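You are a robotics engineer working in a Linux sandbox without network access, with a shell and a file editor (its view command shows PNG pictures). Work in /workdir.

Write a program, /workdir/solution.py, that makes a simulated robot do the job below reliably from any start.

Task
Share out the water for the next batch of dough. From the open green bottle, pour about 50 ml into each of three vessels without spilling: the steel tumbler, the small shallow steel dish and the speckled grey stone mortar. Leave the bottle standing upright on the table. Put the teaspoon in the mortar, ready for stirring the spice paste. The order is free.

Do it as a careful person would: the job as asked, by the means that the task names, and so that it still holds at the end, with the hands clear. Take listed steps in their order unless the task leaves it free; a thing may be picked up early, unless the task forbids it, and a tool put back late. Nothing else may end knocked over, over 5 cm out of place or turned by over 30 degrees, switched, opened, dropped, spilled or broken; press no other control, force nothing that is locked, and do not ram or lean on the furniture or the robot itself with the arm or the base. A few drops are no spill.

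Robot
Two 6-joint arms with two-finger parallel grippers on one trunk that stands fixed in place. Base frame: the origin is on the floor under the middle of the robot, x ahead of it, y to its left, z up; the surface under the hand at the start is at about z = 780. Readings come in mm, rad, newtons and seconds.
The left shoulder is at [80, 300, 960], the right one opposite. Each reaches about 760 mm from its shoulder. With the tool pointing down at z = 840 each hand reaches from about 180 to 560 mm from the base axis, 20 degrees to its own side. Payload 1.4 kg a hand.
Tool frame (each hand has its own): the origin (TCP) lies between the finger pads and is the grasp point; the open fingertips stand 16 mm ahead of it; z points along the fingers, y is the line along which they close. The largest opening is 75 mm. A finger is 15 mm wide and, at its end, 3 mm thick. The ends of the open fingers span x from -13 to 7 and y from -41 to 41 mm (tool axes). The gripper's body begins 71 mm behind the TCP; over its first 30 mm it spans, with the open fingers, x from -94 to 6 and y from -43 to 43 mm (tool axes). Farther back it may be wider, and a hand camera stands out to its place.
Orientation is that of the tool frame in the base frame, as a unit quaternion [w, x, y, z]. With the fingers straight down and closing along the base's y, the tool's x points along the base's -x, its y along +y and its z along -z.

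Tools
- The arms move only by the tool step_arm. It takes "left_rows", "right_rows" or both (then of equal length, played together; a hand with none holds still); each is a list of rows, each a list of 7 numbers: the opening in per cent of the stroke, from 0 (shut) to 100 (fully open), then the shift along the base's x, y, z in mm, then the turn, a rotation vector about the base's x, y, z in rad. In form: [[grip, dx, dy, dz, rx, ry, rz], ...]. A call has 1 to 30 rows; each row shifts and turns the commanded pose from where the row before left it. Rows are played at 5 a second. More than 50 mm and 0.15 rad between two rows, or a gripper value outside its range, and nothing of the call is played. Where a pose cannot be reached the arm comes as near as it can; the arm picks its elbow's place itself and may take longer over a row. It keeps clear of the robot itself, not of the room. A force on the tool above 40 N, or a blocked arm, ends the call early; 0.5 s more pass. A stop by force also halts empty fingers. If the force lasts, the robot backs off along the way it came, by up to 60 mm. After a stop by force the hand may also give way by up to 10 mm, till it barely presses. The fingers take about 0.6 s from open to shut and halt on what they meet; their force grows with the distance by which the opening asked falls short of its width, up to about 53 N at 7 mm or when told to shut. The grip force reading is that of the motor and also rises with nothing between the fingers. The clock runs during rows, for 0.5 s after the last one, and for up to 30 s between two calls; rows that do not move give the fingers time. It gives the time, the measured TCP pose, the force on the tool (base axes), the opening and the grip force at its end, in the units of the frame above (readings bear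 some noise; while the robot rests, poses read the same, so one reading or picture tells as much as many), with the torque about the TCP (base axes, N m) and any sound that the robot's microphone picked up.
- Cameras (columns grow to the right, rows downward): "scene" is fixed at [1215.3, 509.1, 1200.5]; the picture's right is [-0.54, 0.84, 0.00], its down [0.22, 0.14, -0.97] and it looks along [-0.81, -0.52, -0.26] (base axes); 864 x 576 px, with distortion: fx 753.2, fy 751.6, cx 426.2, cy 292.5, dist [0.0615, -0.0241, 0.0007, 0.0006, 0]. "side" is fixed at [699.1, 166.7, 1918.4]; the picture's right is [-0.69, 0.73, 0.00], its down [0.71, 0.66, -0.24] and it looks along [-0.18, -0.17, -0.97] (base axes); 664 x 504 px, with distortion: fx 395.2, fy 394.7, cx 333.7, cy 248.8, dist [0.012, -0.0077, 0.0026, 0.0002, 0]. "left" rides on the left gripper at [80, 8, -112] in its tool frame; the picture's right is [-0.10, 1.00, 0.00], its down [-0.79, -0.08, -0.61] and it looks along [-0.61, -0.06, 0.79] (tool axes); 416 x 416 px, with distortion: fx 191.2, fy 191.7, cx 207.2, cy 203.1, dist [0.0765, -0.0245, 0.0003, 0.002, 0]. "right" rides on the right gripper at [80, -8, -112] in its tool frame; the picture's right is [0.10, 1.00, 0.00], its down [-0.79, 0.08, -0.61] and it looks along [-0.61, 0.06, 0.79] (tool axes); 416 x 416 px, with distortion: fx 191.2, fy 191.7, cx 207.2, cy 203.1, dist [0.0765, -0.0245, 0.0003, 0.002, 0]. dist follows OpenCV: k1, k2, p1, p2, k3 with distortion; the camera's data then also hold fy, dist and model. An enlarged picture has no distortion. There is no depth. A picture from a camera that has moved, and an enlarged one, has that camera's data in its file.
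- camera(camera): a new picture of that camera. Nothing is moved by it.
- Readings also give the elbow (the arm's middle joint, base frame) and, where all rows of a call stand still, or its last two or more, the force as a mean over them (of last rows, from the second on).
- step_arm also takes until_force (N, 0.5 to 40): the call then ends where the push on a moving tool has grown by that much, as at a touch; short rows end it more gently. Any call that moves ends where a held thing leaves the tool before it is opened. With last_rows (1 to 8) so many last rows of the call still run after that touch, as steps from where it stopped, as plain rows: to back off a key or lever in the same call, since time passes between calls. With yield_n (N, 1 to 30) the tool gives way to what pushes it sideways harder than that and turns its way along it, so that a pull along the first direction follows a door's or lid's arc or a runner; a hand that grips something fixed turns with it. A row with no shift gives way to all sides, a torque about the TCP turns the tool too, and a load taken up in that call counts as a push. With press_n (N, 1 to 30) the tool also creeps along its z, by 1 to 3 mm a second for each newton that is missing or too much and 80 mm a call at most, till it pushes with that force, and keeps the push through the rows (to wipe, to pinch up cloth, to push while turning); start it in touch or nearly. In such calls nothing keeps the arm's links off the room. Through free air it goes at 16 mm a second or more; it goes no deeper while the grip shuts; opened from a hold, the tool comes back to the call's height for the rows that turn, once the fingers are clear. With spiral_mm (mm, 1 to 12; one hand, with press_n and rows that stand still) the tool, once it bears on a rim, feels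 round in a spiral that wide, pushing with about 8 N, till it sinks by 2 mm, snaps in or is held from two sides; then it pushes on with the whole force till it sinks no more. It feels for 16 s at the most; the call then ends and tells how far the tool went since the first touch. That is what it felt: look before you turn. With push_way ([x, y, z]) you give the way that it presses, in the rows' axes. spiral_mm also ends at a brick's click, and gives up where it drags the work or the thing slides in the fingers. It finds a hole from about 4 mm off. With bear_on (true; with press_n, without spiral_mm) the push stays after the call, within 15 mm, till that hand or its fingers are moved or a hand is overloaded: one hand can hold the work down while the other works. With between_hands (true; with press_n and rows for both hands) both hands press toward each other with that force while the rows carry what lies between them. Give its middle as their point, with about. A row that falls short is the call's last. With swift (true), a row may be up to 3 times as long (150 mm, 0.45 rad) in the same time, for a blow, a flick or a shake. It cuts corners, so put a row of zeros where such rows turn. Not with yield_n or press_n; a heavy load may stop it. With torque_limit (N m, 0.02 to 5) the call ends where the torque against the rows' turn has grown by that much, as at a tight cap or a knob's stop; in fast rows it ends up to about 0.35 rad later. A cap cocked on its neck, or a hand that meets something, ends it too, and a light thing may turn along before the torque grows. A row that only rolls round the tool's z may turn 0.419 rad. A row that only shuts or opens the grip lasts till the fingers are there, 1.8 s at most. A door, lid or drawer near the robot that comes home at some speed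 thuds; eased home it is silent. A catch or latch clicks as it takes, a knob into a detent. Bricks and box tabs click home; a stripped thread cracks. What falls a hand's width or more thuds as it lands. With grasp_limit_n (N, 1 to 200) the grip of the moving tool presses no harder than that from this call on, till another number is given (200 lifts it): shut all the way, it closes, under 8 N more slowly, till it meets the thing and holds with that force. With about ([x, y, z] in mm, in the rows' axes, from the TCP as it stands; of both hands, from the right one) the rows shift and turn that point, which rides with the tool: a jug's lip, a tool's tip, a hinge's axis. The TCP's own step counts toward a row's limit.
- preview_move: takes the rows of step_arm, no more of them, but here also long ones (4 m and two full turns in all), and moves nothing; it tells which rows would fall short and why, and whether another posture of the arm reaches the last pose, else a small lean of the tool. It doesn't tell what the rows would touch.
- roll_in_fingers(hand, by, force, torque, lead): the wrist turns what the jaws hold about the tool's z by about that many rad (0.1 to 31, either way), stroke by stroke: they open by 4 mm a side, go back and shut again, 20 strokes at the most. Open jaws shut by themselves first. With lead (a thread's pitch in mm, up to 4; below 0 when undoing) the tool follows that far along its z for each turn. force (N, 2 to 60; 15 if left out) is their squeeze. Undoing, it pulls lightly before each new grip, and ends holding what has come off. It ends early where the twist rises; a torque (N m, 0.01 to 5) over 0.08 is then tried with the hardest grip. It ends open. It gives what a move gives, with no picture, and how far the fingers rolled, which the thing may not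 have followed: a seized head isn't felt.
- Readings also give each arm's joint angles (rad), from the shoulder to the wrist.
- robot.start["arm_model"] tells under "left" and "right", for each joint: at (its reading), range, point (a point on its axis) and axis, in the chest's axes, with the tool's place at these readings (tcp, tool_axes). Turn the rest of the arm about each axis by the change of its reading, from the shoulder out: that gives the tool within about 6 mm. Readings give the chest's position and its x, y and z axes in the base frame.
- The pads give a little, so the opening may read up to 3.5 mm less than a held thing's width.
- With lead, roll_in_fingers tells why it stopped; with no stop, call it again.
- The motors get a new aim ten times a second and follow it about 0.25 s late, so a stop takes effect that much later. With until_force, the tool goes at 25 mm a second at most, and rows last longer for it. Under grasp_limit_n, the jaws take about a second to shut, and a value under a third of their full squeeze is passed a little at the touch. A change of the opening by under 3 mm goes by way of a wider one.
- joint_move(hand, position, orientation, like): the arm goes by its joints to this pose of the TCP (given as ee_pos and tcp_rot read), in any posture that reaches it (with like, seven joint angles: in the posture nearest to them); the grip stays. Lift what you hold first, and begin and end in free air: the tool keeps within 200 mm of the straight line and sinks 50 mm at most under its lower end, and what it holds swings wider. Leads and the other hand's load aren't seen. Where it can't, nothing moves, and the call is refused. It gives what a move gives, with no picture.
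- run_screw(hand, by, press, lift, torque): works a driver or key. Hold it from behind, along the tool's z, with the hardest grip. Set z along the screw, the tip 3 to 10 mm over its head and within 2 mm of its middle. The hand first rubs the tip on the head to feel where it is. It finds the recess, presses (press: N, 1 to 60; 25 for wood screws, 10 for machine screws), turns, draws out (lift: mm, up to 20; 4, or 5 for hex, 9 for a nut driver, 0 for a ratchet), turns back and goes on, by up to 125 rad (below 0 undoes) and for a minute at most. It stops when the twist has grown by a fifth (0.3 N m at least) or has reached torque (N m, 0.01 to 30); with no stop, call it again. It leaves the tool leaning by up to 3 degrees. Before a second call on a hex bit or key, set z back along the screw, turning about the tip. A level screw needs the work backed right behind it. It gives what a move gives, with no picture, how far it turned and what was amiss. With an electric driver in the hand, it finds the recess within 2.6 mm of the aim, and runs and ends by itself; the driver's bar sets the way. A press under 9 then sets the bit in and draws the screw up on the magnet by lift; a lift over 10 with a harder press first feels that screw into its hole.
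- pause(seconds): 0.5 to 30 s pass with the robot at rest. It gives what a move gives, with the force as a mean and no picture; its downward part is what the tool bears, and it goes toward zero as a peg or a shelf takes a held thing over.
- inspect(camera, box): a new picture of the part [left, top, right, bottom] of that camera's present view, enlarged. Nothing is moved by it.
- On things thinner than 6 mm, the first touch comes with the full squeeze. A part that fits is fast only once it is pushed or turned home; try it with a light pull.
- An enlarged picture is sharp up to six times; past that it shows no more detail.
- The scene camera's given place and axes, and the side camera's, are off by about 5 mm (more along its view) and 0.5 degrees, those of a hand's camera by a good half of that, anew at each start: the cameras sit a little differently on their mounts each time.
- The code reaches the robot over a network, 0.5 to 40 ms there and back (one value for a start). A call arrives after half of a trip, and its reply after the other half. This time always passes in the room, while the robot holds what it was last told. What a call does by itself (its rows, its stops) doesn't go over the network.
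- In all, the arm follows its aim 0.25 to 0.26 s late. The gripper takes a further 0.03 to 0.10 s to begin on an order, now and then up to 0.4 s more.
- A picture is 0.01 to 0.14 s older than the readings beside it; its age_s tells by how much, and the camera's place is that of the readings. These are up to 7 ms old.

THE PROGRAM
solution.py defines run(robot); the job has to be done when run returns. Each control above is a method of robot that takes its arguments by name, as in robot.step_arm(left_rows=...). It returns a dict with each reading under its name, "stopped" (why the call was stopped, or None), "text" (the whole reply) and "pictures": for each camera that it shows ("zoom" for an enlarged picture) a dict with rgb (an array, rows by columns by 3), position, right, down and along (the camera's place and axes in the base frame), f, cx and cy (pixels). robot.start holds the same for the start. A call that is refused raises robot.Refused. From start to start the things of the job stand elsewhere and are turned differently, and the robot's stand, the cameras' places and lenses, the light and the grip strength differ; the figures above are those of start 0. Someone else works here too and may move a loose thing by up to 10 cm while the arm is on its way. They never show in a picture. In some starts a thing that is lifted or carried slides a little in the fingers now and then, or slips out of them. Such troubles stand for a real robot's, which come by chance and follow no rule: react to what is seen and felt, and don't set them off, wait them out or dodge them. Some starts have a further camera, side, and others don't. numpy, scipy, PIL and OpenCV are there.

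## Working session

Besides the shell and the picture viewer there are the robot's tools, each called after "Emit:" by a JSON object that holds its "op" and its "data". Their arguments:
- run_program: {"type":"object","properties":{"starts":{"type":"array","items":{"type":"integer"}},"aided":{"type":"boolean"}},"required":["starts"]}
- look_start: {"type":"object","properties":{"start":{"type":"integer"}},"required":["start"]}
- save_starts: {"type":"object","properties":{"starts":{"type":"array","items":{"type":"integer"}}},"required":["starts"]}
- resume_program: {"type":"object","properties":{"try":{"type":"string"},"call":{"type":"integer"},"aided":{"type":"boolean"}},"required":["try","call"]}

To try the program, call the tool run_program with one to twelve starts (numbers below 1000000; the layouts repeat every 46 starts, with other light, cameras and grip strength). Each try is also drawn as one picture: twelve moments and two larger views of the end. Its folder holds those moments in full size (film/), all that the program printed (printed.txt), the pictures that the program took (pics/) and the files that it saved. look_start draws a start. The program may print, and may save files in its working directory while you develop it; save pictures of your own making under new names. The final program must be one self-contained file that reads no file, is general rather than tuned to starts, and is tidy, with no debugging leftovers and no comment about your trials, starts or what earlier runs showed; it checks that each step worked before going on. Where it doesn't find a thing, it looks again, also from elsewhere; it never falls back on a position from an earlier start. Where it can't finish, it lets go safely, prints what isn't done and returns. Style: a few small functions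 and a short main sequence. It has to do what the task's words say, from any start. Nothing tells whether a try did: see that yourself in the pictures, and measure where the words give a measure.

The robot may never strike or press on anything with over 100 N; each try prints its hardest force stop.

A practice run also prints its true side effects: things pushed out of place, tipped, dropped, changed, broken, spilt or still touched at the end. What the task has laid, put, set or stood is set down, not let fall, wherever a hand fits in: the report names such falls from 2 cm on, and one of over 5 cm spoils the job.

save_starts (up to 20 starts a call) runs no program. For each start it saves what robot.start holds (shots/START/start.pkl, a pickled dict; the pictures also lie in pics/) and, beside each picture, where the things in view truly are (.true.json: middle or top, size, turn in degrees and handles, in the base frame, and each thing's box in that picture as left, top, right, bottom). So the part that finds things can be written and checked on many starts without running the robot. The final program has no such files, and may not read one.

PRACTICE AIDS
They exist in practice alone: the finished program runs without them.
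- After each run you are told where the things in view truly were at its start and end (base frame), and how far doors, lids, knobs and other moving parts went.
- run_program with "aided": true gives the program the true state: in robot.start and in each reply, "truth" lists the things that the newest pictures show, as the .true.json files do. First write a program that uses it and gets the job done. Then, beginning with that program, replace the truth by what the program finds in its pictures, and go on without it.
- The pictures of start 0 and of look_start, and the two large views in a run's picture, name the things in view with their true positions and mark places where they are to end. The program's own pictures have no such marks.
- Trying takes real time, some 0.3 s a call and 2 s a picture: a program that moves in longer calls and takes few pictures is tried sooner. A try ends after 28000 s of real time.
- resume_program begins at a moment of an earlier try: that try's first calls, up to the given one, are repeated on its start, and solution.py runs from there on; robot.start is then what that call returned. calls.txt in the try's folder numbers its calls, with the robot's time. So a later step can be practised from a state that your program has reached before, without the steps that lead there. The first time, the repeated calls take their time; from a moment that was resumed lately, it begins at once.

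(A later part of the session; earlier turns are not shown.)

```bash
cd /workdir && cat src/c_arm.py src/d_see.py
```

```text
# ---------------------------------------------------------------- moving an arm

BOTTLE_BALLS = [(0, 0, z, 38) for z in range(28, 200, 33)] + [(0, 0, 214, 28), (0, 0, 244, 19)]
SPOON_BALLS = [(5, 0, 7, 20), (-40, 0, 7, 12)]


def camera_pose(picture):
    pose = np.eye(4)
    pose[:3] = np.transpose([picture[key] for key in ("right", "down", "along", "position")])
    return pose


class Arm:
    """One arm. Joint angles are as the motors read them, poses as they truly are; bias makes up for the sag of
    the soft joints. bottle and spoon are the poses of these in the tool frame while they are held."""

    def __init__(self, robot, name, errors):
        self.robot, self.name, self.errors, self.side = robot, name, errors, 1 if name == "left" else -1
        self.reading, self.grip, self.bottle, self.spoon = robot.start, 100, None, None
        self.drawn_seat, self.bias = CHEST @ shift(y=300 * self.side), np.zeros(6)
        self.command = self.goal = self.joints
        self.mount = inv(self.tool) @ camera_pose(robot.start["pictures"][name])

    @property
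    def joints(self):
        w, x, y, z = self.reading[self.name + "_tcp_rot"]
        pose = shift(*self.reading[self.name + "_ee_pos"])
        pose[:3, :3] = Rotation.from_quat([x, y, z, w]).as_matrix()
        return solve_joints(self.drawn_seat, pose)

    @property
    def seat(self):
        return CHEST @ nudge(self.errors["chest"]) @ shift(y=300 * self.side) @ nudge(self.errors[self.name + " seat"])

    @property
    def tool(self):
        return self.tools(self.joints)

    @property
    def opening(self):
        return self.reading[self.name + "_opening"]

    def links(self, joints):
        return link_poses(self.seat, joints + self.errors[self.name + " joints"])

    def tools(self, joints):
        return self.links(joints)[3]

    def camera(self, joints):
        return self.tools(joints) @ self.mount @ nudge(self.errors[self.name + " camera"])

    def joints_for(self, tools):
        return solve_joints(self.seat, tools) - self.errors[self.name + " joints"]

    def mirrored(self, joints):
        """The joint position that matches one given for the right arm."""
        return np.array(joints, float) * [-self.side, 1, 1, 1, -self.side, -self.side]

    def balls(self, joints, load=(), opening=75.0):
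        """Balls (x, y, z, radius) that cover the arm, its hand and a load given in the tool frame."""
        links, finger = self.links(joints), FINGER_BALLS + [0, opening / 2, 0, 0]
        parts = [place_balls(links[k], balls) for k, balls in ARM_BALLS.items()]
        return np.concatenate(parts + [place_balls(links[3], [*HAND_BALLS, *finger, *finger * [1, -1, 1, 1], *load])], -2)

    def loaded_balls(self, joints):
        return self.balls(joints, [ball for pose, balls in ((self.bottle, BOTTLE_BALLS), (self.spoon, SPOON_BALLS))
                                   if pose is not None for ball in place_balls(pose, balls)])

    def ease(self, tools, blocks, load=(), opening=75.0):
        """How freely each path of tool poses (..., steps, 4, 4) can be followed: its least clearance,
        with a degree of room in the joints counted as 3 mm."""
        joints = self.joints_for(tools)
        result = np.minimum(3 * joint_margin(joints).min(-1), ROOMY)
        reached = result > 0
        if reached.any():
            gaps = clearance(blocks, self.balls(joints[reached], load, opening)).min(-1)
            result[reached] = np.minimum(result[reached], gaps)
        return result

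    def play(self, steps, **options):
        rows = [[self.grip, *step] for step in np.asarray(steps, float).tolist()]
        self.reading = self.robot.step_arm(**{self.name + "_rows": rows}, **options)
        if self.reading["stopped"]:
            self.command = self.goal = self.joints
            raise Trouble(f"the {self.name} arm was stopped ({self.reading['stopped']})")

    def wait(self, seconds):
        self.reading = self.robot.pause(seconds=seconds)

    def jaws(self, grip, **options):
        self.grip = grip
        self.play(np.zeros((3, 6)), **options)

    def follow(self, path, speed=150):
        """Go through joint positions at an even speed (mm a second)."""
        def steps_at(marks):
            return steps_between(link_poses(self.drawn_seat, blend(corners, marks))[3])

        corners = np.vstack([self.command, np.clip(path + self.bias, *JOINT_RANGE.T)])
        along = np.linspace(0, len(path), 300)
        way = np.cumsum([0, *step_sizes(steps_at(along)) + 1e-6])
        steps = steps_at(np.interp(np.linspace(0, way[-1], int(5 * way[-1] / speed) + 2), way, along))
        self.command, self.goal = corners[-1], path[-1]
        for first in range(0, len(steps), 30):
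            self.play(steps[first:first + 30])

    def move(self, *tools, speed=150):
        """Take the tool along straight lines through the given poses."""
        poses = np.array([self.tools(self.goal), *tools])
        parts = np.linspace(0, 1, 7)[1:]
        path = [shift(*start[:3, 3]) @ nudge(part * np.r_[step[:3], np.degrees(step[3:])]) @ shift(*-start[:3, 3]) @ start
                for start, step in zip(poses, steps_between(poses)) for part in parts]
        self.follow(self.joints_for(np.array(path)), speed)

    def settle(self, within=4.0):
        """Correct the bias till the readings agree with the goal."""
        for _ in range(4):
            if step_sizes(steps_between(np.array([self.tool, self.tools(self.goal)])))[0] < within:
                return
            self.bias = np.clip(self.bias + 0.8 * (self.goal - self.joints), -8, 8)
            self.follow(self.goal[None], 80)

    def relax(self):
        """Stay in place and stop bearing or pressing."""
        self.bias = np.zeros(6)
        self.follow(self.joints[None], 60)

    def room(self, joints, blocks, others):
        balls = self.loaded_balls(joints)
        room = np.minimum(clearance(blocks, balls), gap_between(balls, others))
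        if self.bottle is not None:
            room = np.minimum(room, 4 * (84 - tilt(self.tools(joints) @ self.bottle)))
        return room

    def travel(self, goal, blocks, others):
        """Go to a joint position by a short way that keeps off the obstacles and spills nothing."""
        best = blend(np.array([self.goal, goal]), np.linspace(0, 1, 4))
        for spread in (0, 30, 30, 15, 8):
            ways = np.tile(best, (150 if spread else 1, 1, 1))
            ways[1:, 1:3] += spread * RANDOM.normal(size=(len(ways) - 1, 2, 6)) * RANDOM.random((len(ways) - 1, 1, 1))
            ways[1:, 1:3] = np.clip(ways[1:, 1:3], JOINT_RANGE[:, 0] + 3, JOINT_RANGE[:, 1] - 3)
            paths = blend(ways, np.linspace(0, 3, 40))
            rooms = self.room(paths, blocks, others)
            strides = norm(np.diff(paths, axis=1) * [2, 2, 1.5, 1, 1, 0.7], axis=-1)
            index = (strides * (1 + (np.maximum(55 - rooms[:, 1:], 0) / 10) ** 2)).sum(-1).argmin()
            best, room = ways[index], rooms[index]
            if room.min() > 50:
                break
        if room.min() < min(15, room[0], max(room[-1], 0)) - 5:
            raise Trouble(f"no free way for the {self.name} arm")
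        self.follow(best[1:], 195 if self.bottle is None else 160)

# ---------------------------------------------------------------- pictures and outlines

RING = np.array([(np.cos(angle), np.sin(angle), 0) for angle in np.arange(8) * np.pi / 4])


def ramp(value, zero, one):
    return np.clip((value - zero) / (one - zero), 0, 1)


def blur(image, sigma):
    return cv2.GaussianBlur(image, (0, 0), sigma)


def sample(image, pixels):
    flat = np.clip(pixels, -9, 9999).astype(np.float32).reshape(-1, pixels.shape[-2], 2)
    return cv2.remap(image, flat, None, cv2.INTER_LINEAR).reshape(pixels.shape[:-1] + image.shape[2:])


def colours(rgb):
    """Brightness, redness and yellowness, on a log scale so that shadows change the first alone."""
    red, green, blue = np.moveaxis(np.log(blur(rgb.astype(np.float32), 0.6) + 6), -1, 0)
    return green, red - green, green - blue


def cloth_tint(rgb):
    light, red, yellow = colours(rgb)
    cloth = (yellow > 0.4) & (np.abs(red - 0.06) < 0.12) & (light > 4.7)
    return (float(np.median(red[cloth])), float(np.median(yellow[cloth]))) if cloth.sum() > 500 else (0.06, 0.6)


class View:
    """A picture with its camera and with maps of its edges and of the stuff that it shows.
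    pixel is the size of the finest detail that counts; anchor gives the camera's pose by the errors as they are
    known; arm is the arm that carries the camera, if any."""

    def __init__(self, picture, tint, pixel, anchor, arm):
        self.pose, self.anchor, self.arm, self.pixel = anchor(), anchor, arm, pixel
        self.f, self.centre = picture["f"], np.array([picture["cx"], picture["cy"]])
        self.doubt = (1, 1, 1, 0.25, 0.25, 0.25) if arm else (0.5, 0.5, 0.5, 0.03, 0.03, 0.03)
        light, red, yellow = colours(picture["rgb"])
        red, yellow = red - tint[0], yellow - tint[1]
        mixed = picture["rgb"].astype(np.float32) @ np.float32([[0, 2.5, 0], [1, -2.5, 1.5], [0, 0, -1.5]])
        self.image = blur(mixed, 0.6) / (blur(mixed[..., :1], 5 * pixel)[..., None] + 15)
        grain = ndimage.median_filter(np.abs(light - blur(light, 2 * pixel)), 7)
        self.stuff = {"cloth": ramp(yellow, -0.45, -0.25) * ramp(np.abs(red - 0.02), 0.16, 0.08) * ramp(light, 3.9, 4.2),
                      "green": ramp(red, -0.05, -0.16) * ramp(yellow, -0.45, -0.28),
                      "steel": ramp(yellow, -0.22, -0.4),
                      "stone": ramp(yellow, 0, -0.25) * ramp(grain, 0.015, 0.05)}
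        down, right = np.gradient(blur(self.image, 0.7 * pixel) * pixel, axis=(0, 1))
        tensor = np.dstack([(right ** 2 - down ** 2).sum(-1), (2 * right * down).sum(-1)])
        self.edges = blur(tensor / ((right ** 2 + down ** 2).sum(-1, keepdims=True) + 0.04 ** 2), 0.6 * pixel)
        self.clear = np.ones_like(light)
        if arm:
            self.clear[max(0, int(self.centre[1] + 0.27 * self.f)):] = 0

    def hide(self, balls):
        """Leave out what these balls cover."""
        depths = place(inv(self.pose), balls[:, :3])[:, 2]
        for pixel, radius, depth in zip(self.project(balls[:, :3]), balls[:, 3], depths):
            if depth > radius + 20:
                cv2.circle(self.clear, np.rint(pixel).astype(int).tolist(), int(radius * self.f / depth), 0, -1)

    def project(self, points):
        local = place(inv(self.pose), points)
        return self.centre + self.f * local[..., :2] / np.maximum(local[..., 2:], 1.0)

    def edge_across(self, pixels, directions):
        """1 where a clear edge runs across the direction, -1 where it runs along it."""
        (x, y), (straight, diagonal) = np.moveaxis(unit(directions), -1, 0), np.moveaxis(sample(self.edges, pixels), -1, 0)
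        return straight * (x * x - y * y) + diagonal * 2 * x * y


def find_mount(views, mount):
    """Where a hand's camera truly sits, from the outline of the open fingers in its pictures."""
    finger = np.array([(6, 49, -22), (6, 45.4, -12), (6, 41, 12), (6, 39, 15), (-2, 37.5, 13), (-10, 37.5, 4.5), (-20, 37.5, -14)])
    outline = blend(finger, np.arange(0, 6, 0.2)) * np.array([[[1, 1, 1]], [[1, -1, 1]]])
    for step in (1.6, 0.4):
        mounts = shift(*combinations(*[step * np.arange(-5, 6)] * 3)) @ mount
        local = place(inv(mounts)[:, None], outline)
        rays = local[..., :2] / local[..., 2:]
        along = np.gradient(rays, axis=-2)
        mount = mounts[sum(view.edge_across(view.centre + view.f * rays, along) for view in views).sum((1, 2)).argmin()]
    return mount


class Thing:
    """Something that is known by its outline and by the stuff that fills it."""

    pose, anchor = None, None

    def picture_of(self, view, poses, points, normals):
        """Pixels of outline points, and their outward normals in the picture in pixels to the mm."""
        local = inv(view.pose) @ poses
        seen = place(local, points)
        scale = view.f / np.maximum(seen[..., 2:], 1.0)
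        return view.centre + scale * seen[..., :2], unit(normals @ np.swapaxes(local[..., :2, :3], -1, -2)) * scale

    def likeness(self, view, poses):
        """How well a picture bears out the thing at each pose: near 1 for a full, clear match."""
        _, pixels, normals, shown = self.outline(view, poses)
        weight = shown * sample(view.clear, pixels)
        sharp = (weight * view.edge_across(pixels, normals)).sum(-1)
        sharp /= np.maximum(weight.sum(-1), np.maximum(0.7 * shown.sum(-1), 0.45 * shown.shape[-1]))
        deep, inside, beside, outside = (sample(view.stuff[self.stuff], pixels + out * normals)
                                         for out in (-self.filled[:, None], -self.filled[:, None] / 2, 2, 6))
        weight = weight * (self.filled > 0)
        contrast = (weight * ((deep + inside) / 2 - 0.35 * (beside + outside))).sum(-1) / np.maximum(weight.sum(-1), 8)
        return np.maximum(sharp, 0) * np.clip(0.3 + contrast, 0, 1) + 0.1 * contrast

    def edge_offsets(self, view, pixels, normals, reach):
        """How far out from each outline point (mm) the picture's edge lies, and how distinct it is."""
        steps = np.linspace(-reach, reach, 25)
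        line = pixels[:, None] + steps[:, None] * normals[:, None]
        across, wide = unit(normals)[:, None] * 0.7 * view.pixel, 3 * normals[:, None]
        change = norm(sample(view.image, line + across) - sample(view.image, line - across), axis=-1)
        contrast = sample(view.stuff[self.stuff], line - wide) - sample(view.stuff[self.stuff], line + wide)
        score = change * (0.4 + np.maximum(contrast, 0)) * np.exp(-0.7 * (steps / reach) ** 2) * sample(view.clear, line + wide)
        return steps[score.argmax(1)], ramp(score.max(1), 0.01, 0.08)


class Vessel(Thing):
    """A round thing with a profile of (height, radius). Steel shows its whole rim, and is grey inside that alone."""

    yaws, doubt = np.zeros(1), (60, 60, 0, 0, 0, 0)

    def __init__(self, stuff, profile):
        heights, radii = np.transpose(profile).astype(float)
        self.stuff, self.height, self.radius = stuff, heights[-1], radii.max()
        side = np.arange(heights[0] + 5, self.height - 2, 9.0)
        foot, rim = (np.arange(0, 2 * np.pi, 9 / radius) for radius in radii[[0, -1]])
        part = np.repeat([0, 1, 2, 3], [len(side), len(side), len(foot), len(rim)])
        self.flank, self.foot, self.bright = np.choose(part, [1, -1, 0, 0]), part == 2, (part == 3) & (stuff == "steel")
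        self.filled = 13.0 * (self.bright | (stuff != "steel"))
        self.z = np.r_[side, side, foot * 0 + heights[0], rim * 0 + self.height]
        self.angle, self.r = np.r_[side * 0, side * 0, foot, rim], np.interp(self.z, heights, radii)
        low, high = np.maximum(self.z - 3, heights[0]), np.minimum(self.z + 3, self.height)
        self.slope = (np.interp(high, heights, radii) - np.interp(low, heights, radii)) / (high - low)
        top = np.array([0, 0, self.height])
        self.core = top * np.linspace(0.1, 0.9, 8)[:, None] if stuff == "green" else top + 0.6 * self.radius * RING

    def outline(self, view, poses):
        """Points of the outline in the thing's frame, their pixels and normals, and which of them show."""
        eye = (inv(poses) @ view.pose)[..., None, :3, 3]
        graze = (self.r - self.slope * (self.z - eye[..., 2])) / np.maximum(np.hypot(eye[..., 0], eye[..., 1]), 1)
        offset = self.angle + self.flank * np.arccos(np.clip(graze, -1, 1))
        angle = np.arctan2(eye[..., 1], eye[..., 0]) + offset
        cos, sin, side = np.cos(angle), np.sin(angle), self.flank != 0
        points = np.stack([self.r * cos, self.r * sin, self.z + 0 * cos], -1)
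        along = np.stack([np.where(side, self.slope * cos, -sin), np.where(side, self.slope * sin, cos), side + 0 * cos], -1)
        normals = np.cross(along, points - eye)
        middle = np.where(self.bright, self.height, self.height / 2)[:, None] * [0, 0, 1]
        normals *= np.sign((normals * (points - middle)).sum(-1, keepdims=True))
        crease = (np.cos(offset) > graze) != (self.foot == (eye[..., 2] < self.z))
        return (points, *self.picture_of(view, poses, points, normals), np.where(side, np.abs(graze) < 0.97, crease | self.bright))

    def block(self):
        return block(disc(*self.pose[:2, 3], self.radius), TABLE + self.height)


class Spoon(Thing):
    """The teaspoon; its origin is under the middle of its bowl, and x runs from the handle to the tip."""

    stuff, height, radius, core = "steel", 14.0, 23.0, 7 * RING + [0, 0, 9]
    yaws, doubt = np.arange(0, 360, 6), (60, 60, 0, 0, 0, 20)

    def __init__(self):
        angle = np.radians(np.linspace(-150, 150, 15))
        bowl = np.c_[23 * np.cos(angle), 14.3 * np.sin(angle), 9 + 0 * angle]
        x = np.linspace(-114, -28, 12)
        handle = np.c_[x, np.interp(x, [-114, -100, -50], [4, 4.5, 2.5]), np.interp(x, [-100, -66, -32], [3, 7, 13])]
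        rim = np.vstack([handle * [1, -1, 1], bowl, handle[::-1]])
        self.points, self.along = rim, np.gradient(rim, axis=0)
        self.filled = np.clip(np.abs(rim[:, 1]), 2, 9)

    def outline(self, view, poses):
        sight = self.points - (inv(poses) @ view.pose)[..., None, :3, 3]
        pixels, normals = self.picture_of(view, poses, self.points, np.cross(sight, self.along))
        return self.points, pixels, normals, np.ones(pixels.shape[:-1], bool)

    def likeness(self, view, poses):
        _, pixels, normals, _ = self.outline(view, poses)
        on_cloth = sample(view.stuff["cloth"] * view.clear + 1 - view.clear, pixels + 9 * normals).mean(-1)
        return super().likeness(view, poses) * ramp(on_cloth, 0.4, 0.8)

    def trace(self, view, poses, up_to=np.inf):
        """How much of the outline, from the handle's end up to some x, shows as a lone edge against any background."""
        _, pixels, normals, _ = self.outline(view, poses)
        lone = view.edge_across(pixels, normals) - np.maximum(view.edge_across(pixels + 8 * normals, normals), 0)
        return (sample(view.clear, pixels) * lone)[..., self.points[:, 0] < up_to].mean(-1)

    def block(self):
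        return block(np.any([disc(*point[:2], 12) for point in place(self.pose, np.linspace([12, 0, 0], [-108, 0, 0], 12))], 0), TABLE + 14)


def make_things():
    return {"bottle": Vessel("green", [(2, 33.3), (10, 35.8), (43, 35.7), (73, 35), (103, 34.3), (133, 35), (173, 36),
                                       (193, 34), (203, 31), (213, 27), (223, 21.6), (233, 16.3), (236, 15.9), (253.5, 15.9)]),
            "tumbler": Vessel("steel", [(1, 27.6), (85, 33), (94, 35.3)]),
            "dish": Vessel("steel", [(1, 40), (24, 47.5), (30, 50.3)]),
            "mortar": Vessel("stone", [(2, 43.5), (10, 42.5), (25, 51.5), (40, 60), (55, 63.2), (87.5, 65)]),
            "spoon": Spoon()}


def twist(before, after):
    """The small motion between two poses, as a shift of the base origin and a rotation vector."""
    change = after @ inv(before)
    return np.r_[change[:3, 3], Rotation.from_matrix(change[:3, :3]).as_rotvec()]


def adjust(errors, sightings, learn=True, reach=4.5):
    """Fit the poses of things and cameras, and to learn also the robot's errors, to the edges in the pictures.
    sightings holds (view, thing, the thing's rough pose as that view shows it). A body with an anchor hangs on it."""
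    bodies = list({id(body): body for sighting in sightings for body in sighting[:2]}.values())
    known, shared = errors.values, len(errors.values)
    given, count = [body.pose for body in bodies], shared + 6 * len(bodies)
    hung = [inv(body.anchor()) @ body.pose if body.anchor else np.eye(4) for body in bodies]

    def poses_at(values):
        errors.values = known + learn * errors.spread @ values[:shared]
        return [(body.anchor() if body.anchor else pose) @ nudge(own * body.doubt) @ local
                for body, pose, local, own in zip(bodies, given, hung, values[shared:].reshape(-1, 6))]

    levers = [[100 * twist(*pair) for pair in zip(given, poses_at(step))] for step in np.eye(count) / 100]
    levers, values = dict(zip(bodies, np.transpose(levers, (1, 2, 0)))), np.zeros(count)
    for stage, search in enumerate((reach, reach, reach / 2, 2.5)):
        matches = []
        for view, thing, rough in sightings:
            points, pixels, normals, shown = thing.outline(view, thing.pose if stage else rough)
            offsets, distinct = thing.edge_offsets(view, pixels, normals, search)
            matches.append((view, thing, points, pixels + offsets[:, None] * normals, normals, shown * distinct))
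        for tolerance in (1.5, 1.5, 1.0) if stage else (30, 10, 4, 2):
            matrix, vector = np.eye(count), -values
            for view, thing, points, targets, normals, weight in matches:
                points = place(thing.pose, points)
                pixels, scale = view.project(points), norm(normals, axis=1) + 1e-9
                miss = ((targets - pixels) * normals).sum(1) / scale ** 2
                plane = np.c_[normals, -((pixels - view.centre) * normals).sum(1) / view.f] @ view.pose[:3, :3].T / scale[:, None]
                rows = np.c_[plane, np.cross(points, plane)] @ (levers[thing] - levers[view])
                noise = np.hypot(0.8, view.pixel * 0.7 / scale)
                weight = weight / (noise ** 2 + (miss / tolerance) ** 2) / 3
                matrix, vector = matrix + (rows.T * weight) @ rows, vector + (rows.T * weight) @ miss
            values = values + np.linalg.solve(matrix, vector)
            for body, pose in zip(bodies, poses_at(values)):
                body.pose = pose
    if learn:
        errors.narrow(inv(matrix)[:shared, :shared])


def sight_angle(view, points, point):
    eye = view.pose[:3, 3]
    return np.degrees(norm(unit(points - eye) - unit(point - eye), axis=-1))


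def candidates(view, thing, spots):
    """The best few poses, on the given spots of the table, for a thing in one picture: (likeness, pose)."""
    inside, outside = (sample(view.stuff[thing.stuff] * view.clear, view.project(spots[:, None] + offsets)).mean(-1)
                       for offsets in (thing.core, thing.core.mean(0) + 1.4 * thing.radius * RING))
    promise = inside - 0.7 * outside
    count = np.clip(np.count_nonzero(promise > 0.08), 1, max(1200 // len(thing.yaws), 70))
    poses = (shift(*spots[np.argsort(-promise)[:count]].T)[:, None] @ turn("z", thing.yaws)).reshape(-1, 4, 4)
    scores, found = thing.likeness(view, poses), []
    while len(found) < 4 and scores.max() > 0.15:
        x, y, yaw = combinations(range(-6, 7, 2), range(-6, 7, 2), (-4, -2, 0, 2, 4) if thing.doubt[5] else [0])
        near = poses[scores.argmax()] @ shift(x, y) @ turn("z", yaw)
        fine = thing.likeness(view, near)
        found.append((fine.max(), near[fine.argmax()]))
        scores[norm(poses[:, :3, 3] - near[len(near) // 2, :3, 3], axis=1) < 14 * len(found) ** 2] = 0
    return found


def locate(views, thing, spots, slack):
    """Put a thing on the spot that most views agree on, a hand's camera within slack degrees.
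    Returns its sightings; thing.votes tells how sure that is."""
    middle, votes, choices = thing.core.mean(0), np.zeros(len(spots)), []
    for view in views:
        found = candidates(view, thing, spots)
        if found:
            misses = np.array([sight_angle(view, spots + middle, pose[:3, 3] + middle) for _, pose in found])
            support = np.array([[score ** 2] for score, _ in found]) * np.exp(-0.5 * (misses / (slack if view.arm else 1.5)) ** 2)
            votes += support.max(0)
            choices.append((view, found, support))
    best = votes.argmax()
    ranked = sorted(((support[:, best].max(), view, found[support[:, best].argmax()][1]) for view, found, support in choices), key=lambda c: -c[0])
    sightings = [(view, thing, pose) for support, view, pose in ranked if support > 0.06]
    thing.votes = votes[best]
    if sightings:
        thing.pose = sightings[0][2]
    return [sighting for sighting in sightings if sighting[2][:3, 0] @ thing.pose[:3, 0] > 0.9]


def count_on_grid(views, masks, height):
    """For each grid cell, in how many views the point at this height above it falls on the mask."""
    cells = np.dstack([GRID_X, GRID_Y, GRID_X * 0 + TABLE + height])
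    return sum(sample(mask, view.project(cells)) > 0.5 for view, mask in zip(views, masks))


def hull_of(pixels, shape):
    return cv2.fillConvexPoly(np.zeros(shape, np.float32), cv2.convexHull(np.clip(pixels, -9999, 9999).astype(np.int32)), 1)


def map_table(views, things):
    """Where on the grid the bare cloth was seen, and whatever else stands on it as layers of obstacles.
    A point is taken if two views show something unknown there and none sees the cloth through it."""
    cloth = [cv2.erode(view.stuff["cloth"] * view.clear, np.ones((3, 3))) for view in views]
    bare = count_on_grid(views, cloth, 0)
    table = hull_of(np.argwhere(ndimage.binary_opening(bare > 1, iterations=5))[:, ::-1], GRID_X.shape) > 0
    inner, unknown = ndimage.binary_erosion(table, iterations=3), []
    for view in views:
        points = np.c_[GRID_X[inner], GRID_Y[inner], np.full(inner.sum(), TABLE)][::7]
        mask = hull_of(view.project(points[place(inv(view.pose), points)[:, 2] > 30]), view.clear.shape)
        for thing in things:
            _, pixels, normals, shown = thing.outline(view, thing.pose)
            mask *= 1 - hull_of((pixels + 6 * normals)[shown], mask.shape)
        unknown.append(mask * view.clear * (1 - view.stuff["cloth"]))
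    blocks = {}
    for height, top in zip((8, 26, 44, 62, 80), (22, 40, 58, 76, 105)):
        taken = inner & (count_on_grid(views, cloth, height) == 0) & (count_on_grid(views, unknown, height) > 1)
        blocks[f"clutter up to {top}"] = block(ndimage.binary_opening(taken, iterations=2), TABLE + top)
    return table & ndimage.binary_closing(bare > 0, iterations=2), blocks
```

```bash
cd /workdir && cat src/e_know.py src/f_job.py
```

```text
# ---------------------------------------------------------------- what the robot knows of its workplace

PARK = (-35, -25, 75, 70, 0, 0)
LOOKOUTS = np.array([(-10, -25, 68, 97, 0, 0), (15, -40, 82, 96, -10, 0), (50, -23, 69, 96, -5, -108), (-20, -18, 70, 96, 5, -95)])
SURE = 0.3


def table_spots(step):
    """Points of the table's plane within the arms' reach."""
    x, y = combinations(np.arange(200, 900, step), np.arange(-640, 641, step))
    return np.c_[x, y, np.full(len(x), TABLE)][np.hypot(x - 60, np.abs(y) - 300) < 830]


def sight_line(eye, target):
    """Balls along each line of sight, ending short of the target."""
    points = blend(np.stack(np.broadcast_arrays(eye, target - 15 * unit(target - eye)), -2), np.linspace(0.1, 1, 16))
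    return np.concatenate([points, np.zeros(points.shape[:-1] + (1,))], -1)


def best_slide(grip, score):
    """The pose in the tool frame that scores best, of those that a thing can slide to between the flat pads."""
    best = np.zeros(3)
    for spread in (0.3, 1, 1, 0.5, 0.2, 0.1):
        slides = np.vstack([best, best + spread * RANDOM.normal(size=(250, 3)) * [14, 7, 7]])
        grips = shift(slides[:, 0], 0, slides[:, 1]) @ turn("y", slides[:, 2]) @ grip
        index = (score(grips) - 0.004 * norm(slides, axis=1)).argmax()
        best = slides[index]
    return grips[index]


class Kitchen:
    def __init__(self, robot):
        pictures = robot.start["pictures"]
        self.robot, self.errors, self.things = robot, Errors(), make_things()
        self.arms = Arm(robot, "right", self.errors), Arm(robot, "left", self.errors)
        self.lenses = {name: (picture["f"], np.array([picture["cx"], picture["cy"]]), np.array(picture["rgb"].shape[1::-1]))
                       for name, picture in pictures.items()}
        self.tints = {name: cloth_tint(picture["rgb"]) for name, picture in pictures.items()}
        self.bare, self.fixtures = None, {**fixed_blocks(), "unknown": block(GRID_X > 200, 1040)}
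        self.standing, self.done, self.water, self.targets, self.leads = set(), set(), None, {}, {}

    def scene(self):
        return camera_pose(self.robot.start["pictures"]["scene"]) @ nudge(self.errors["scene"])

    def other(self, arm):
        return self.arms[arm is self.arms[0]]

    def blocks(self, *leave_out):
        return without({**self.fixtures, **{name: self.things[name].block() for name in self.standing}}, *leave_out)

    def free_spots(self, step, radius, *leave_out):
        """Spots of bare cloth with room for something round, and how much room is to spare."""
        spots, blocks = table_spots(step), {**self.blocks(*leave_out), "table": block(~self.bare, TABLE)}
        spare = clearance(blocks, place_balls(shift(*spots.T), [(0, 0, 0, radius)]))
        usable = (spare > 20) & (np.abs(spots[:, 1]) < 480)
        return spots[usable], spare[usable]

    def go(self, arm, joints):
        other = self.other(arm)
        if np.abs(joints - arm.goal).max() > 3:
            arm.travel(joints, self.blocks(), other.loaded_balls(other.joints))

    def go_to(self, arm, tool):
        self.go(arm, arm.joints_for(tool))

    def park(self, arm):
        self.go(arm, arm.mirrored(PARK))

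    def go_both(self, arm, joints, other_joints):
        """Move both arms, one after the other, in an order that keeps them apart."""
        other = self.other(arm)
        way, other_way = (each.loaded_balls(np.linspace(each.goal, goal, 9)) for each, goal in ((arm, joints), (other, other_joints)))
        first, last = (min(gap_between(way, other_way[k]).min(), gap_between(other_way, way[-1 - k]).min()) for k in (0, -1))
        if max(first, last) < 15:
            self.park(other)
        elif last > first:
            self.go(other, other_joints)
        self.go(arm, joints)
        self.go(other, other_joints)

    def picture(self, arm, middle=None, radius=None, detail=1.3):
        """A view from an arm's camera or the scene camera: all it sees, or a ball of the room, enlarged.
        The list is empty if the ball is out of sight."""
        name, anchor = (arm.name, partial(arm.camera, arm.joints)) if arm else ("scene", self.scene)
        f, centre, size = self.lenses[name]
        box, depth = [0, 0, *size], 500
        if middle is not None:
            x, y, depth = place(inv(anchor()), [middle])[0]
            depth = max(depth, 60)
            pixel, half = centre + f * np.array([x, y]) / depth, f * radius / depth
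            box = np.r_[np.clip(pixel - half, 0, size), np.clip(pixel + half, 0, size)]
            if (box[2:] - box[:2]).min() < half / 2:
                return []
        picture = self.robot.inspect(camera=name, box=[int(edge) for edge in box])["pictures"]["zoom"]
        view = View(picture, self.tints[name], max(1, detail * picture["f"] / depth) if middle is not None else 1 if arm else 1.3, anchor, arm)
        for each in self.arms:
            if each is not arm or arm.bottle is None:
                view.hide(each.balls(each.joints, opening=each.opening) + [0, 0, 0, 4 * (each is arm)])
        return [view]

    def look_round(self, jitter):
        views = []
        for arm in self.arms:
            if arm.bottle is not None or arm.spoon is not None:
                continue
            self.park(self.other(arm))
            own = []
            for joints in LOOKOUTS + jitter * RANDOM.normal(size=LOOKOUTS.shape) * [2, 0.3, 0, 0, 1, 2]:
                self.go(arm, arm.mirrored(np.clip(joints, JOINT_RANGE[:, 0] + 3, JOINT_RANGE[:, 1] - 3)))
                own += self.picture(arm)
            if self.bare is None:
                arm.mount = find_mount(own, arm.mount)
            views += own
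        self.park(self.arms[1])
        return views + self.picture(None)

    def need(self, *names):
        """Make sure that the places of these things are known."""
        if not self.standing >= set(names):
            self.survey(set(names))
        if not self.standing >= set(names):
            raise Trouble("cannot find the " + " and the ".join(set(names) - self.standing))

    def survey(self, needed):
        """Find the things, the robot's errors, and whatever else is on the table."""
        vessels = ["tumbler", "dish", "mortar"] + ["bottle"] * all(arm.bottle is None for arm in self.arms)
        views, spots, spread = [], table_spots(6), self.errors.spread
        for jitter in (0, 8, 8):
            views = [view for view in views if view.arm] + self.look_round(jitter)
            for slack in (4, 1.5):
                for view in views:
                    view.pose = view.anchor()
                sightings = {name: locate(views, self.things[name], spots, slack) for name in vessels + ["spoon"] * (slack < 4)}
                self.standing = {name for name in sightings if self.things[name].votes > SURE}
                self.errors.spread = spread
                adjust(self.errors, [sighting for name in sorted(self.standing) for sighting in sightings[name]])
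            if self.standing >= needed:
                break
        self.bare, clutter = map_table(views, [self.things[name] for name in self.standing])
        self.fixtures = {**fixed_blocks(), **clutter}

    def watch(self, arm, tools, marks, wish, *leave_out):
        """Bring an arm to the first of the tool poses that it is to work through, and the other arm's camera to
        near a wished place, where it is out of the way and sees most of the marks."""
        watcher, work, target = self.other(arm), arm.joints_for(tools), marks.mean(0)
        eyes = wish + 170 * RANDOM.normal(size=(4000, 3)) * RANDOM.random((4000, 1))
        x, y, z = (target - eyes).T
        aims = turn("z", bearing(y, x)) @ turn("y", bearing(np.hypot(x, y), z)) @ turn("z", RANDOM.uniform(-180, 180, len(x)))
        joints = watcher.joints_for(shift(*eyes.T) @ aims @ turn("y", 9) @ shift(*-watcher.mount[:3, 3]))
        reached = joint_margin(joints) > 4
        if not reached.any():
            raise Trouble(f"the {watcher.name} camera cannot be aimed")
        eyes, joints, lines = eyes[reached], joints[reached], sight_line(eyes[reached, None], marks)
        room = watcher.room(joints, self.blocks(), arm.loaded_balls(work))
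        hidden = np.minimum(clearance(self.blocks("table", *leave_out), lines), gap_between(lines, arm.loaded_balls(work[-3:]))) < 1
        in_view = gap_between(watcher.balls(joints), sight_line(self.scene()[:3, 3], target)) < 50
        cost = norm(eyes - wish, axis=1) + 15 * np.maximum(60 - room, 0) + 400 * hidden.mean(1) + 120 * in_view
        self.go_both(arm, work[0], joints[(cost + 0.3 * np.abs(joints - watcher.goal).sum(1)).argmin()])

    def watch_vessel(self, arm, tools, name):
        vessel = self.things[name]
        wish = np.array([470, -arm.side * max(300 - arm.side * vessel.pose[1, 3], 130), 1120])
        self.watch(arm, tools, place(vessel.pose, vessel.radius * RING + [0, 0, vessel.height]), wish, name)

    def pictures(self, arms, points, margin, detail=1.3):
        """Enlarged views of these points, from the scene camera and from the arms' cameras."""
        middle = (points.min(0) + points.max(0)) / 2
        radius = norm(points - middle, axis=1).max() + margin
        return [view for arm in (None, *arms) for view in self.picture(arm, middle, radius, detail)]

    def find_again(self, name, views):
        """Sightings of a thing near where it last stood; none if the views leave doubt."""
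        thing, spots = self.things[name], table_spots(6)
        before = thing.pose
        close = place(before, np.c_[tuple(combinations(range(-12, 13, 2), range(-12, 13, 2), [0]))])
        sightings = locate(views, thing, np.vstack([close, spots[norm(spots - before[:3, 3], axis=1) < 140]]), 1.5)
        if thing.votes < SURE / 2:
            thing.pose = before
            return []
        return sightings

    def lose(self, name):
        """Give up a thing's place, and keep wide of it till it has been found again."""
        thing = self.things[name]
        self.standing.discard(name)
        self.fixtures[name + " somewhere"] = block(disc(*thing.pose[:2, 3], thing.radius + 100), TABLE + thing.height)
        raise Trouble(f"the {name} is not where it was")

    def examine(self, arm, name):
        """Look at a standing thing with an arm's camera, and bring both into agreement. Returns how far off it stood."""
        thing = self.things[name]
        before = thing.pose
        adjust(self.errors, self.find_again(name, self.pictures([arm], place(before, thing.core), 140)) or self.lose(name))
        return norm((thing.pose - before)[:3, 3])

    def examine_grip(self, arm, vessel=None, learn=False):
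        """Find how the bottle now sits in the fingers, and where a vessel under it stands."""
        bottle = self.things["bottle"]
        points = place(arm.tool @ arm.bottle, bottle.core)
        if vessel:
            points = np.vstack([points, place(self.things[vessel].pose, self.things[vessel].core)])
        views = self.picture(arm) + self.pictures([self.other(arm)], points, 70)
        grip = best_slide(arm.bottle, lambda grips: sum((1 + 2 * (view.arm is arm)) * bottle.likeness(view, arm.tool @ grips) for view in views))
        held = copy(bottle)
        held.pose, held.anchor, held.doubt = arm.tool @ grip, lambda: arm.tool, (8, 0, 4, 0, 5, 0)
        sightings = [(view, held, held.pose) for view in views if bottle.likeness(view, held.pose) > 0.15]
        if len(sightings) < (2 if vessel else 1):
            raise Trouble("the bottle is not to be seen in the hand")
        if vessel:
            sightings += self.find_again(vessel, views[1:]) or self.lose(vessel)
        adjust(self.errors, sightings, learn)
        arm.bottle = inv(arm.tool) @ held.pose


# ---------------------------------------------------------------- taking the bottle and standing it down

BODY, NECK = shift(3, 0, 112) @ turn("y", 96), shift(-2, 0, 246) @ turn("y", 130)
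YAWS = turn("z", np.arange(-180, 180, 10))
ENOUGH = 12.0


def way_in(tools):
    """From above and behind, along the fingers to each grasp, and straight up."""
    back = tools @ shift(z=-75)
    return np.stack([shift(z=80) @ back, back, tools, shift(z=130) @ tools], -3)


def best_grasps(arm, spots, grip, blocks):
    """For a bottle on each spot: the ease of the best grasp, the bottle's pose turned to suit it, and how strained
    the arm is by a bent wrist or a stretched elbow."""
    poses = shift(*spots.T)[:, None] @ YAWS
    eases, joints = arm.ease(way_in(poses @ grip), blocks), arm.joints_for(poses @ grip)
    strain = 0.06 * np.abs(joints[..., 4]) + 0.15 * np.maximum(100 - joints[..., 2], 0)
    best = range(len(spots)), (eases - strain).argmax(1)
    return eases[best], poses[best], strain[best]


def grasp_ease(kitchen, arm, grip):
    return best_grasps(arm, kitchen.things["bottle"].pose[None, :3, 3], grip, kitchen.blocks("bottle"))[0][0]


def lift_bottle(kitchen, arm, grip):
    bottle = kitchen.things["bottle"]
    bottle.pose = best_grasps(arm, bottle.pose[None, :3, 3], grip, kitchen.blocks("bottle"))[1][0]
    facing = bottle.pose[:3, :3].copy()
    kitchen.park(kitchen.other(arm))
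    kitchen.go_to(arm, way_in(bottle.pose @ grip)[0])
    for up, back in ((80, 75), (0, 75), (0, 52), (0, 32)):
        arm.move(shift(z=up) @ bottle.pose @ grip @ shift(z=-back))
        arm.settle()
        if kitchen.examine(arm, "bottle") > 25:
            raise Trouble("the bottle has been moved")
        bottle.pose[:3, :3] = facing
    for back in (32, 16, 0):
        arm.move(bottle.pose @ grip @ shift(z=-back), speed=60)
        arm.settle(2.5)
    arm.jaws(0, grasp_limit_n=40)
    if not (60 < arm.opening < 74 if grip is BODY else 25 < arm.opening < 45):
        raise Trouble("the fingers missed the bottle")
    arm.bottle = inv(grip)
    kitchen.standing.remove("bottle")
    arm.move(shift(z=140) @ bottle.pose @ grip, speed=110)
    arm.settle(6)


def standing_grip(arm):
    """The tool's pose over the spot where it stands the bottle down. If the bottle has slid so that the hand would
    meet the table first, it is let lean a little."""
    leans = np.arange(0, 12, 2.0)
    grips = shift(z=0.55 * leans) @ turn("y", leans) @ inv(arm.bottle)
    lowest = (place_balls(grips, HAND_BALLS) @ [0, 0, 1, -1]).min(1)
    return grips[np.minimum(lowest, ENOUGH + 1).argmax()]


def free_stand(kitchen, arm, taker):
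    """A free spot for the bottle: one where taker can grasp its body, or else one out of the spoon's way."""
    blocks, (spots, free) = kitchen.blocks(), kitchen.free_spots(24, 37)
    eases, poses, strain = best_grasps(arm, spots, standing_grip(arm), blocks)
    merit = 0.15 * np.minimum(free, 70) - strain
    if taker:
        taken, _, strain = best_grasps(taker, spots, BODY, blocks)
        eases, merit = np.minimum(eases, taken), merit - strain
    else:
        for name in kitchen.standing & {"spoon", "mortar"}:
            thing = kitchen.things[name].pose[:3, 3]
            merit += 0.08 * np.minimum(norm(spots - thing, axis=1), 250)
            merit -= 8 * (gap_between(place_balls(poses, BOTTLE_BALLS), sight_line(kitchen.scene()[:3, 3], thing)) < 60)
    if eases.max(initial=-1) < 0:
        raise Trouble("no free spot for the bottle")
    return poses[(merit + np.minimum(eases, 22) + 9 * np.minimum(eases, ENOUGH)).argmax()]


def let_go_bottle(kitchen, arm):
    kitchen.things["bottle"].pose = shift(*(arm.tool @ arm.bottle)[:2, 3], TABLE)
    kitchen.standing.add("bottle")
    arm.bottle = None
    arm.jaws(100)
    arm.move(*way_in(arm.tools(arm.goal))[1::-1], speed=90)


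def stand_bottle(kitchen, arm, taker=None):
    pose = free_stand(kitchen, arm, taker)
    kitchen.park(kitchen.other(arm))
    kitchen.go_to(arm, shift(z=130) @ pose @ standing_grip(arm))
    for up in (130, 25):
        arm.move(shift(z=up) @ pose @ standing_grip(arm), speed=110)
        arm.settle()
        kitchen.examine_grip(arm)
    for up in (12, -8):
        arm.move(shift(z=up) @ pose @ standing_grip(arm), speed=35)
    arm.relax()
    let_go_bottle(kitchen, arm)
    kitchen.examine(arm, "bottle")


def sits_badly(arm):
    slide = arm.bottle @ BODY
    return norm([slide[0, 3] / 32, slide[2, 3] / 14, bearing(slide[0, 2], slide[0, 0]) / 13]) > 1


def take_bottle(kitchen, arm):
    """Get the bottle's body squarely into this hand, first standing it on a handier spot if need be."""
    for holder in kitchen.arms:
        if holder.bottle is not None and (holder is not arm or sits_badly(arm)):
            stand_bottle(kitchen, holder, arm)
    if arm.bottle is None and grasp_ease(kitchen, arm, BODY) < ENOUGH:
        best, helper, grip = max(((grasp_ease(kitchen, helper, grip) + 5 * (helper is arm), helper, grip)
                                  for helper in kitchen.arms for grip in (NECK, BODY)), key=lambda choice: choice[0])
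        if best < 5:
            raise Trouble("no hand can get at the bottle")
        lift_bottle(kitchen, helper, grip)
        stand_bottle(kitchen, helper, arm)
    if arm.bottle is None:
        lift_bottle(kitchen, arm, BODY)


# ---------------------------------------------------------------- measuring the water

LEVELS, LEVEL_VOLUMES = (0, 5, 11, 71), (0, 13, 36, 274)


def water_level(kitchen, view, rough):
    """The height of the water over the bottle's foot, from the ring that its surface draws: brighter under the far
    half of the ring, greyer under the near half."""
    bottle = copy(kitchen.things["bottle"])
    poses = shift(*combinations(range(-4, 5), range(-4, 5), range(-8, 9))) @ rough
    bottle.pose, bottle.doubt = poses[bottle.likeness(view, poses).argmax()], (3, 3, 3, 0.6, 0.6, 0)
    adjust(kitchen.errors, [(view, bottle, bottle.pose)], learn=False, reach=3)
    heights = np.arange(1, 72, 0.25)
    middles, score = place(bottle.pose, heights[:, None] * [0, 0, 1]), 0
    x, y, _ = view.pose[:3, 3] - middles[0]
    for half, shade in ((0, (1, 0.4, -0.67)), (180, (1, 0, 0))):
        arc = turn("z", bearing(y, x) + half + np.linspace(-60, 60, 60))[:, :3, 0]
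        ring = middles[:, None] + np.interp(heights, (0, 4, 10), (28, 32, 34.8))[:, None, None] * arc
        strip = np.log(np.maximum(sample(view.image, view.project(ring)) @ shade, 0.05))
        score += np.tanh(-80 * ndimage.gaussian_filter1d(strip, 2.4, axis=0, order=1)).mean(1)
    return heights[(score * (heights > 3.5)).argmax()]


def gauge(kitchen, arm):
    """Hold the bottle upright before the cameras, and read its water till two readings agree."""
    levels = []
    for aside, lift in ((90, 210), (140, 170), (40, 240)):
        pose = shift(540, aside * arm.side, TABLE + lift) @ turn("z", -15 * arm.side)
        water = place(pose, [(0, 0, 40)])
        kitchen.watch(arm, (pose @ inv(arm.bottle))[None], water + 70 * arm.side * np.array([0, -1, 0]), water[0] + [-30, -240 * arm.side, 60])
        arm.settle(6)
        kitchen.examine_grip(arm)
        pose = arm.tool @ arm.bottle
        views = kitchen.pictures([kitchen.other(arm)], place(pose, [(0, 0, 30)]), 62, detail=0.5)
        levels = np.sort([*levels, *(water_level(kitchen, view, pose) for view in views)])
        if np.diff(levels).min(initial=np.inf) < 2.5:
            return np.interp(levels[np.diff(levels).argmin():][:2].mean(), LEVELS, LEVEL_VOLUMES)
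    raise Trouble("the water level cannot be read")


# ---------------------------------------------------------------- pouring

DOSE, VESSELS = 50.0, ("mortar", "tumbler", "dish")
TILTS, TILT_VOLUMES = (115, 105, 103, 101, 99, 98, 97, 96, 95, 94, 93, 92, 91), (5, 20, 26, 35, 46, 54, 65, 80, 100, 123, 149, 177, 206)


def tilt_for(volume):
    """The tilt of the bottle at which this much water stays in it."""
    return np.interp(volume, TILT_VOLUMES, TILTS)


def tipped(lip, spin, angle):
    """The bottle's pose when tipped about its lip toward the x of lip; short of level it is held higher."""
    rise = np.interp(angle, (70, 83, 89), (140, 55, 0))
    return shift(z=rise) @ lip @ shift(-6) @ turn("y", angle) @ shift(-15, 0, -254) @ turn("z", spin)


def plan_pour(kitchen, arm, name, steepest):
    """The best way to pour into a vessel: its ease, the lip's pose in the vessel's frame, the bottle's spin, and the
    arm's posture. At a spin of a right angle, a swing of the bottle between the pads does not change its tilt."""
    vessel, grip = kitchen.things[name], BODY if arm.bottle is None else inv(arm.bottle)
    heading, spin, height = combinations(np.arange(-180, 180, 10), np.arange(-135, 136, 15), (22, 34, 48, 65))
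    lips = shift(z=vessel.height + height) @ turn("z", heading)
    tools = tipped((vessel.pose @ lips)[:, None], spin[:, None], np.array([70, 83, 89, steepest])) @ grip
    joints = arm.joints_for(tools[:, 2])
    eases = arm.ease(tools, kitchen.blocks("bottle"), place_balls(inv(grip), BOTTLE_BALLS))
    eases = np.minimum(eases, 22) * (0.3 + 0.7 * ramp(joints[:, 2], 20, 65))
    merit = eases - 0.2 * height - (16 if steepest < 100 else 4) * np.abs(np.cos(np.radians(spin))) - 0.04 * np.abs(joints[:, 4])
    if name in kitchen.leads:
        merit -= 0.3 * np.minimum(np.abs(joints - kitchen.leads[name][1]).max(1), 25)
    best = (merit + 3 * np.minimum(eases, 8)).argmax()
    return eases[best], lips[best], spin[best], joints[best]


def fitness_to_pour(kitchen, arm, name):
    """Ranks the arms: able to fill this vessel, holding the bottle already, able to fill the rest, to grasp."""
    able = {other: min(plan_pour(kitchen, arm, other, 104)[0], ENOUGH) for other in VESSELS if other in kitchen.standing - kitchen.done}
    return able[name], arm.bottle is not None, min(able.values()), "bottle" in kitchen.standing and grasp_ease(kitchen, arm, BODY)


def tip(kitchen, arm, name, lip, spin, angle):
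    """Line the level bottle up with a vessel by the pictures, tip it to an angle, let it run and take it away.
    Returns the tilt that it reached, or None if it could not be lined up."""
    def tools(*angles):
        return tipped(place_of_vessel @ lip, spin, np.array(angles, float)) @ inv(arm.bottle)

    vessel = kitchen.things[name]
    place_of_vessel, aim = vessel.pose, 83
    kitchen.watch_vessel(arm, tools(70, 83, 89, angle), name)
    arm.settle(8)
    try:
        for _ in range(4):
            arm.move(*tools(aim), speed=90)
            arm.settle(3.5)
            kitchen.examine_grip(arm, name, learn=name not in kitchen.leads)
            miss = norm(place(arm.tool @ arm.bottle - tipped(vessel.pose @ lip, spin, aim), [(0, 0, 254)]))
            if miss > 35 or sits_badly(arm):
                return None
            place_of_vessel = vessel.pose
            if aim == 89 and miss < 8:
                break
            aim = 89
        else:
            return None
        kitchen.water = None
        for short in (1.6, 0.6, 0):
            aim += max(angle - short - tilt(arm.tool @ arm.bottle), 0)
            arm.move(*tools(aim), speed=18)
        arm.wait(2.5)
        kitchen.examine_grip(arm)
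        return tilt(arm.tool @ arm.bottle)
    finally:
        if arm.opening > 20:
            arm.move(*tools(min(aim, 88)), speed=50)
            arm.move(*tools(83, 70))


def pour(kitchen, name):
    """Pour one dose in a few goes, coming up to it from below. The water read after each go tells by how much the
    bottle's true tilt leads the reckoned one, for as long as the arm keeps to that posture."""
    kitchen.need(name, *["bottle"] * all(arm.bottle is None for arm in kitchen.arms))
    arm = max(kitchen.arms, key=lambda arm: fitness_to_pour(kitchen, arm, name))
    for _ in range(10):
        take_bottle(kitchen, arm)
        if kitchen.water is None:
            kitchen.water = gauge(kitchen, arm)
        target = kitchen.targets.setdefault(name, kitchen.water - DOSE)
        if kitchen.water < target + 5:
            return
        angle = max(tilt_for(target), tilt_for(kitchen.water) + 0.3)
        room, lip, spin, joints = plan_pour(kitchen, arm, name, angle + 2)
        if room < 3:
            raise Trouble(f"no room to pour into the {name}")
        lead, posture = kitchen.leads.get(name, (0, np.inf))
        caution = 1.5 * ramp(np.abs(joints - posture).max(), 5, 45)
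        reached = tip(kitchen, arm, name, lip, spin, angle - lead - caution)
        if reached:
            kitchen.water = gauge(kitchen, arm)
            kitchen.leads[name] = tilt_for(kitchen.water) - reached, joints
    raise Trouble(f"the {name} did not get its full share")
```

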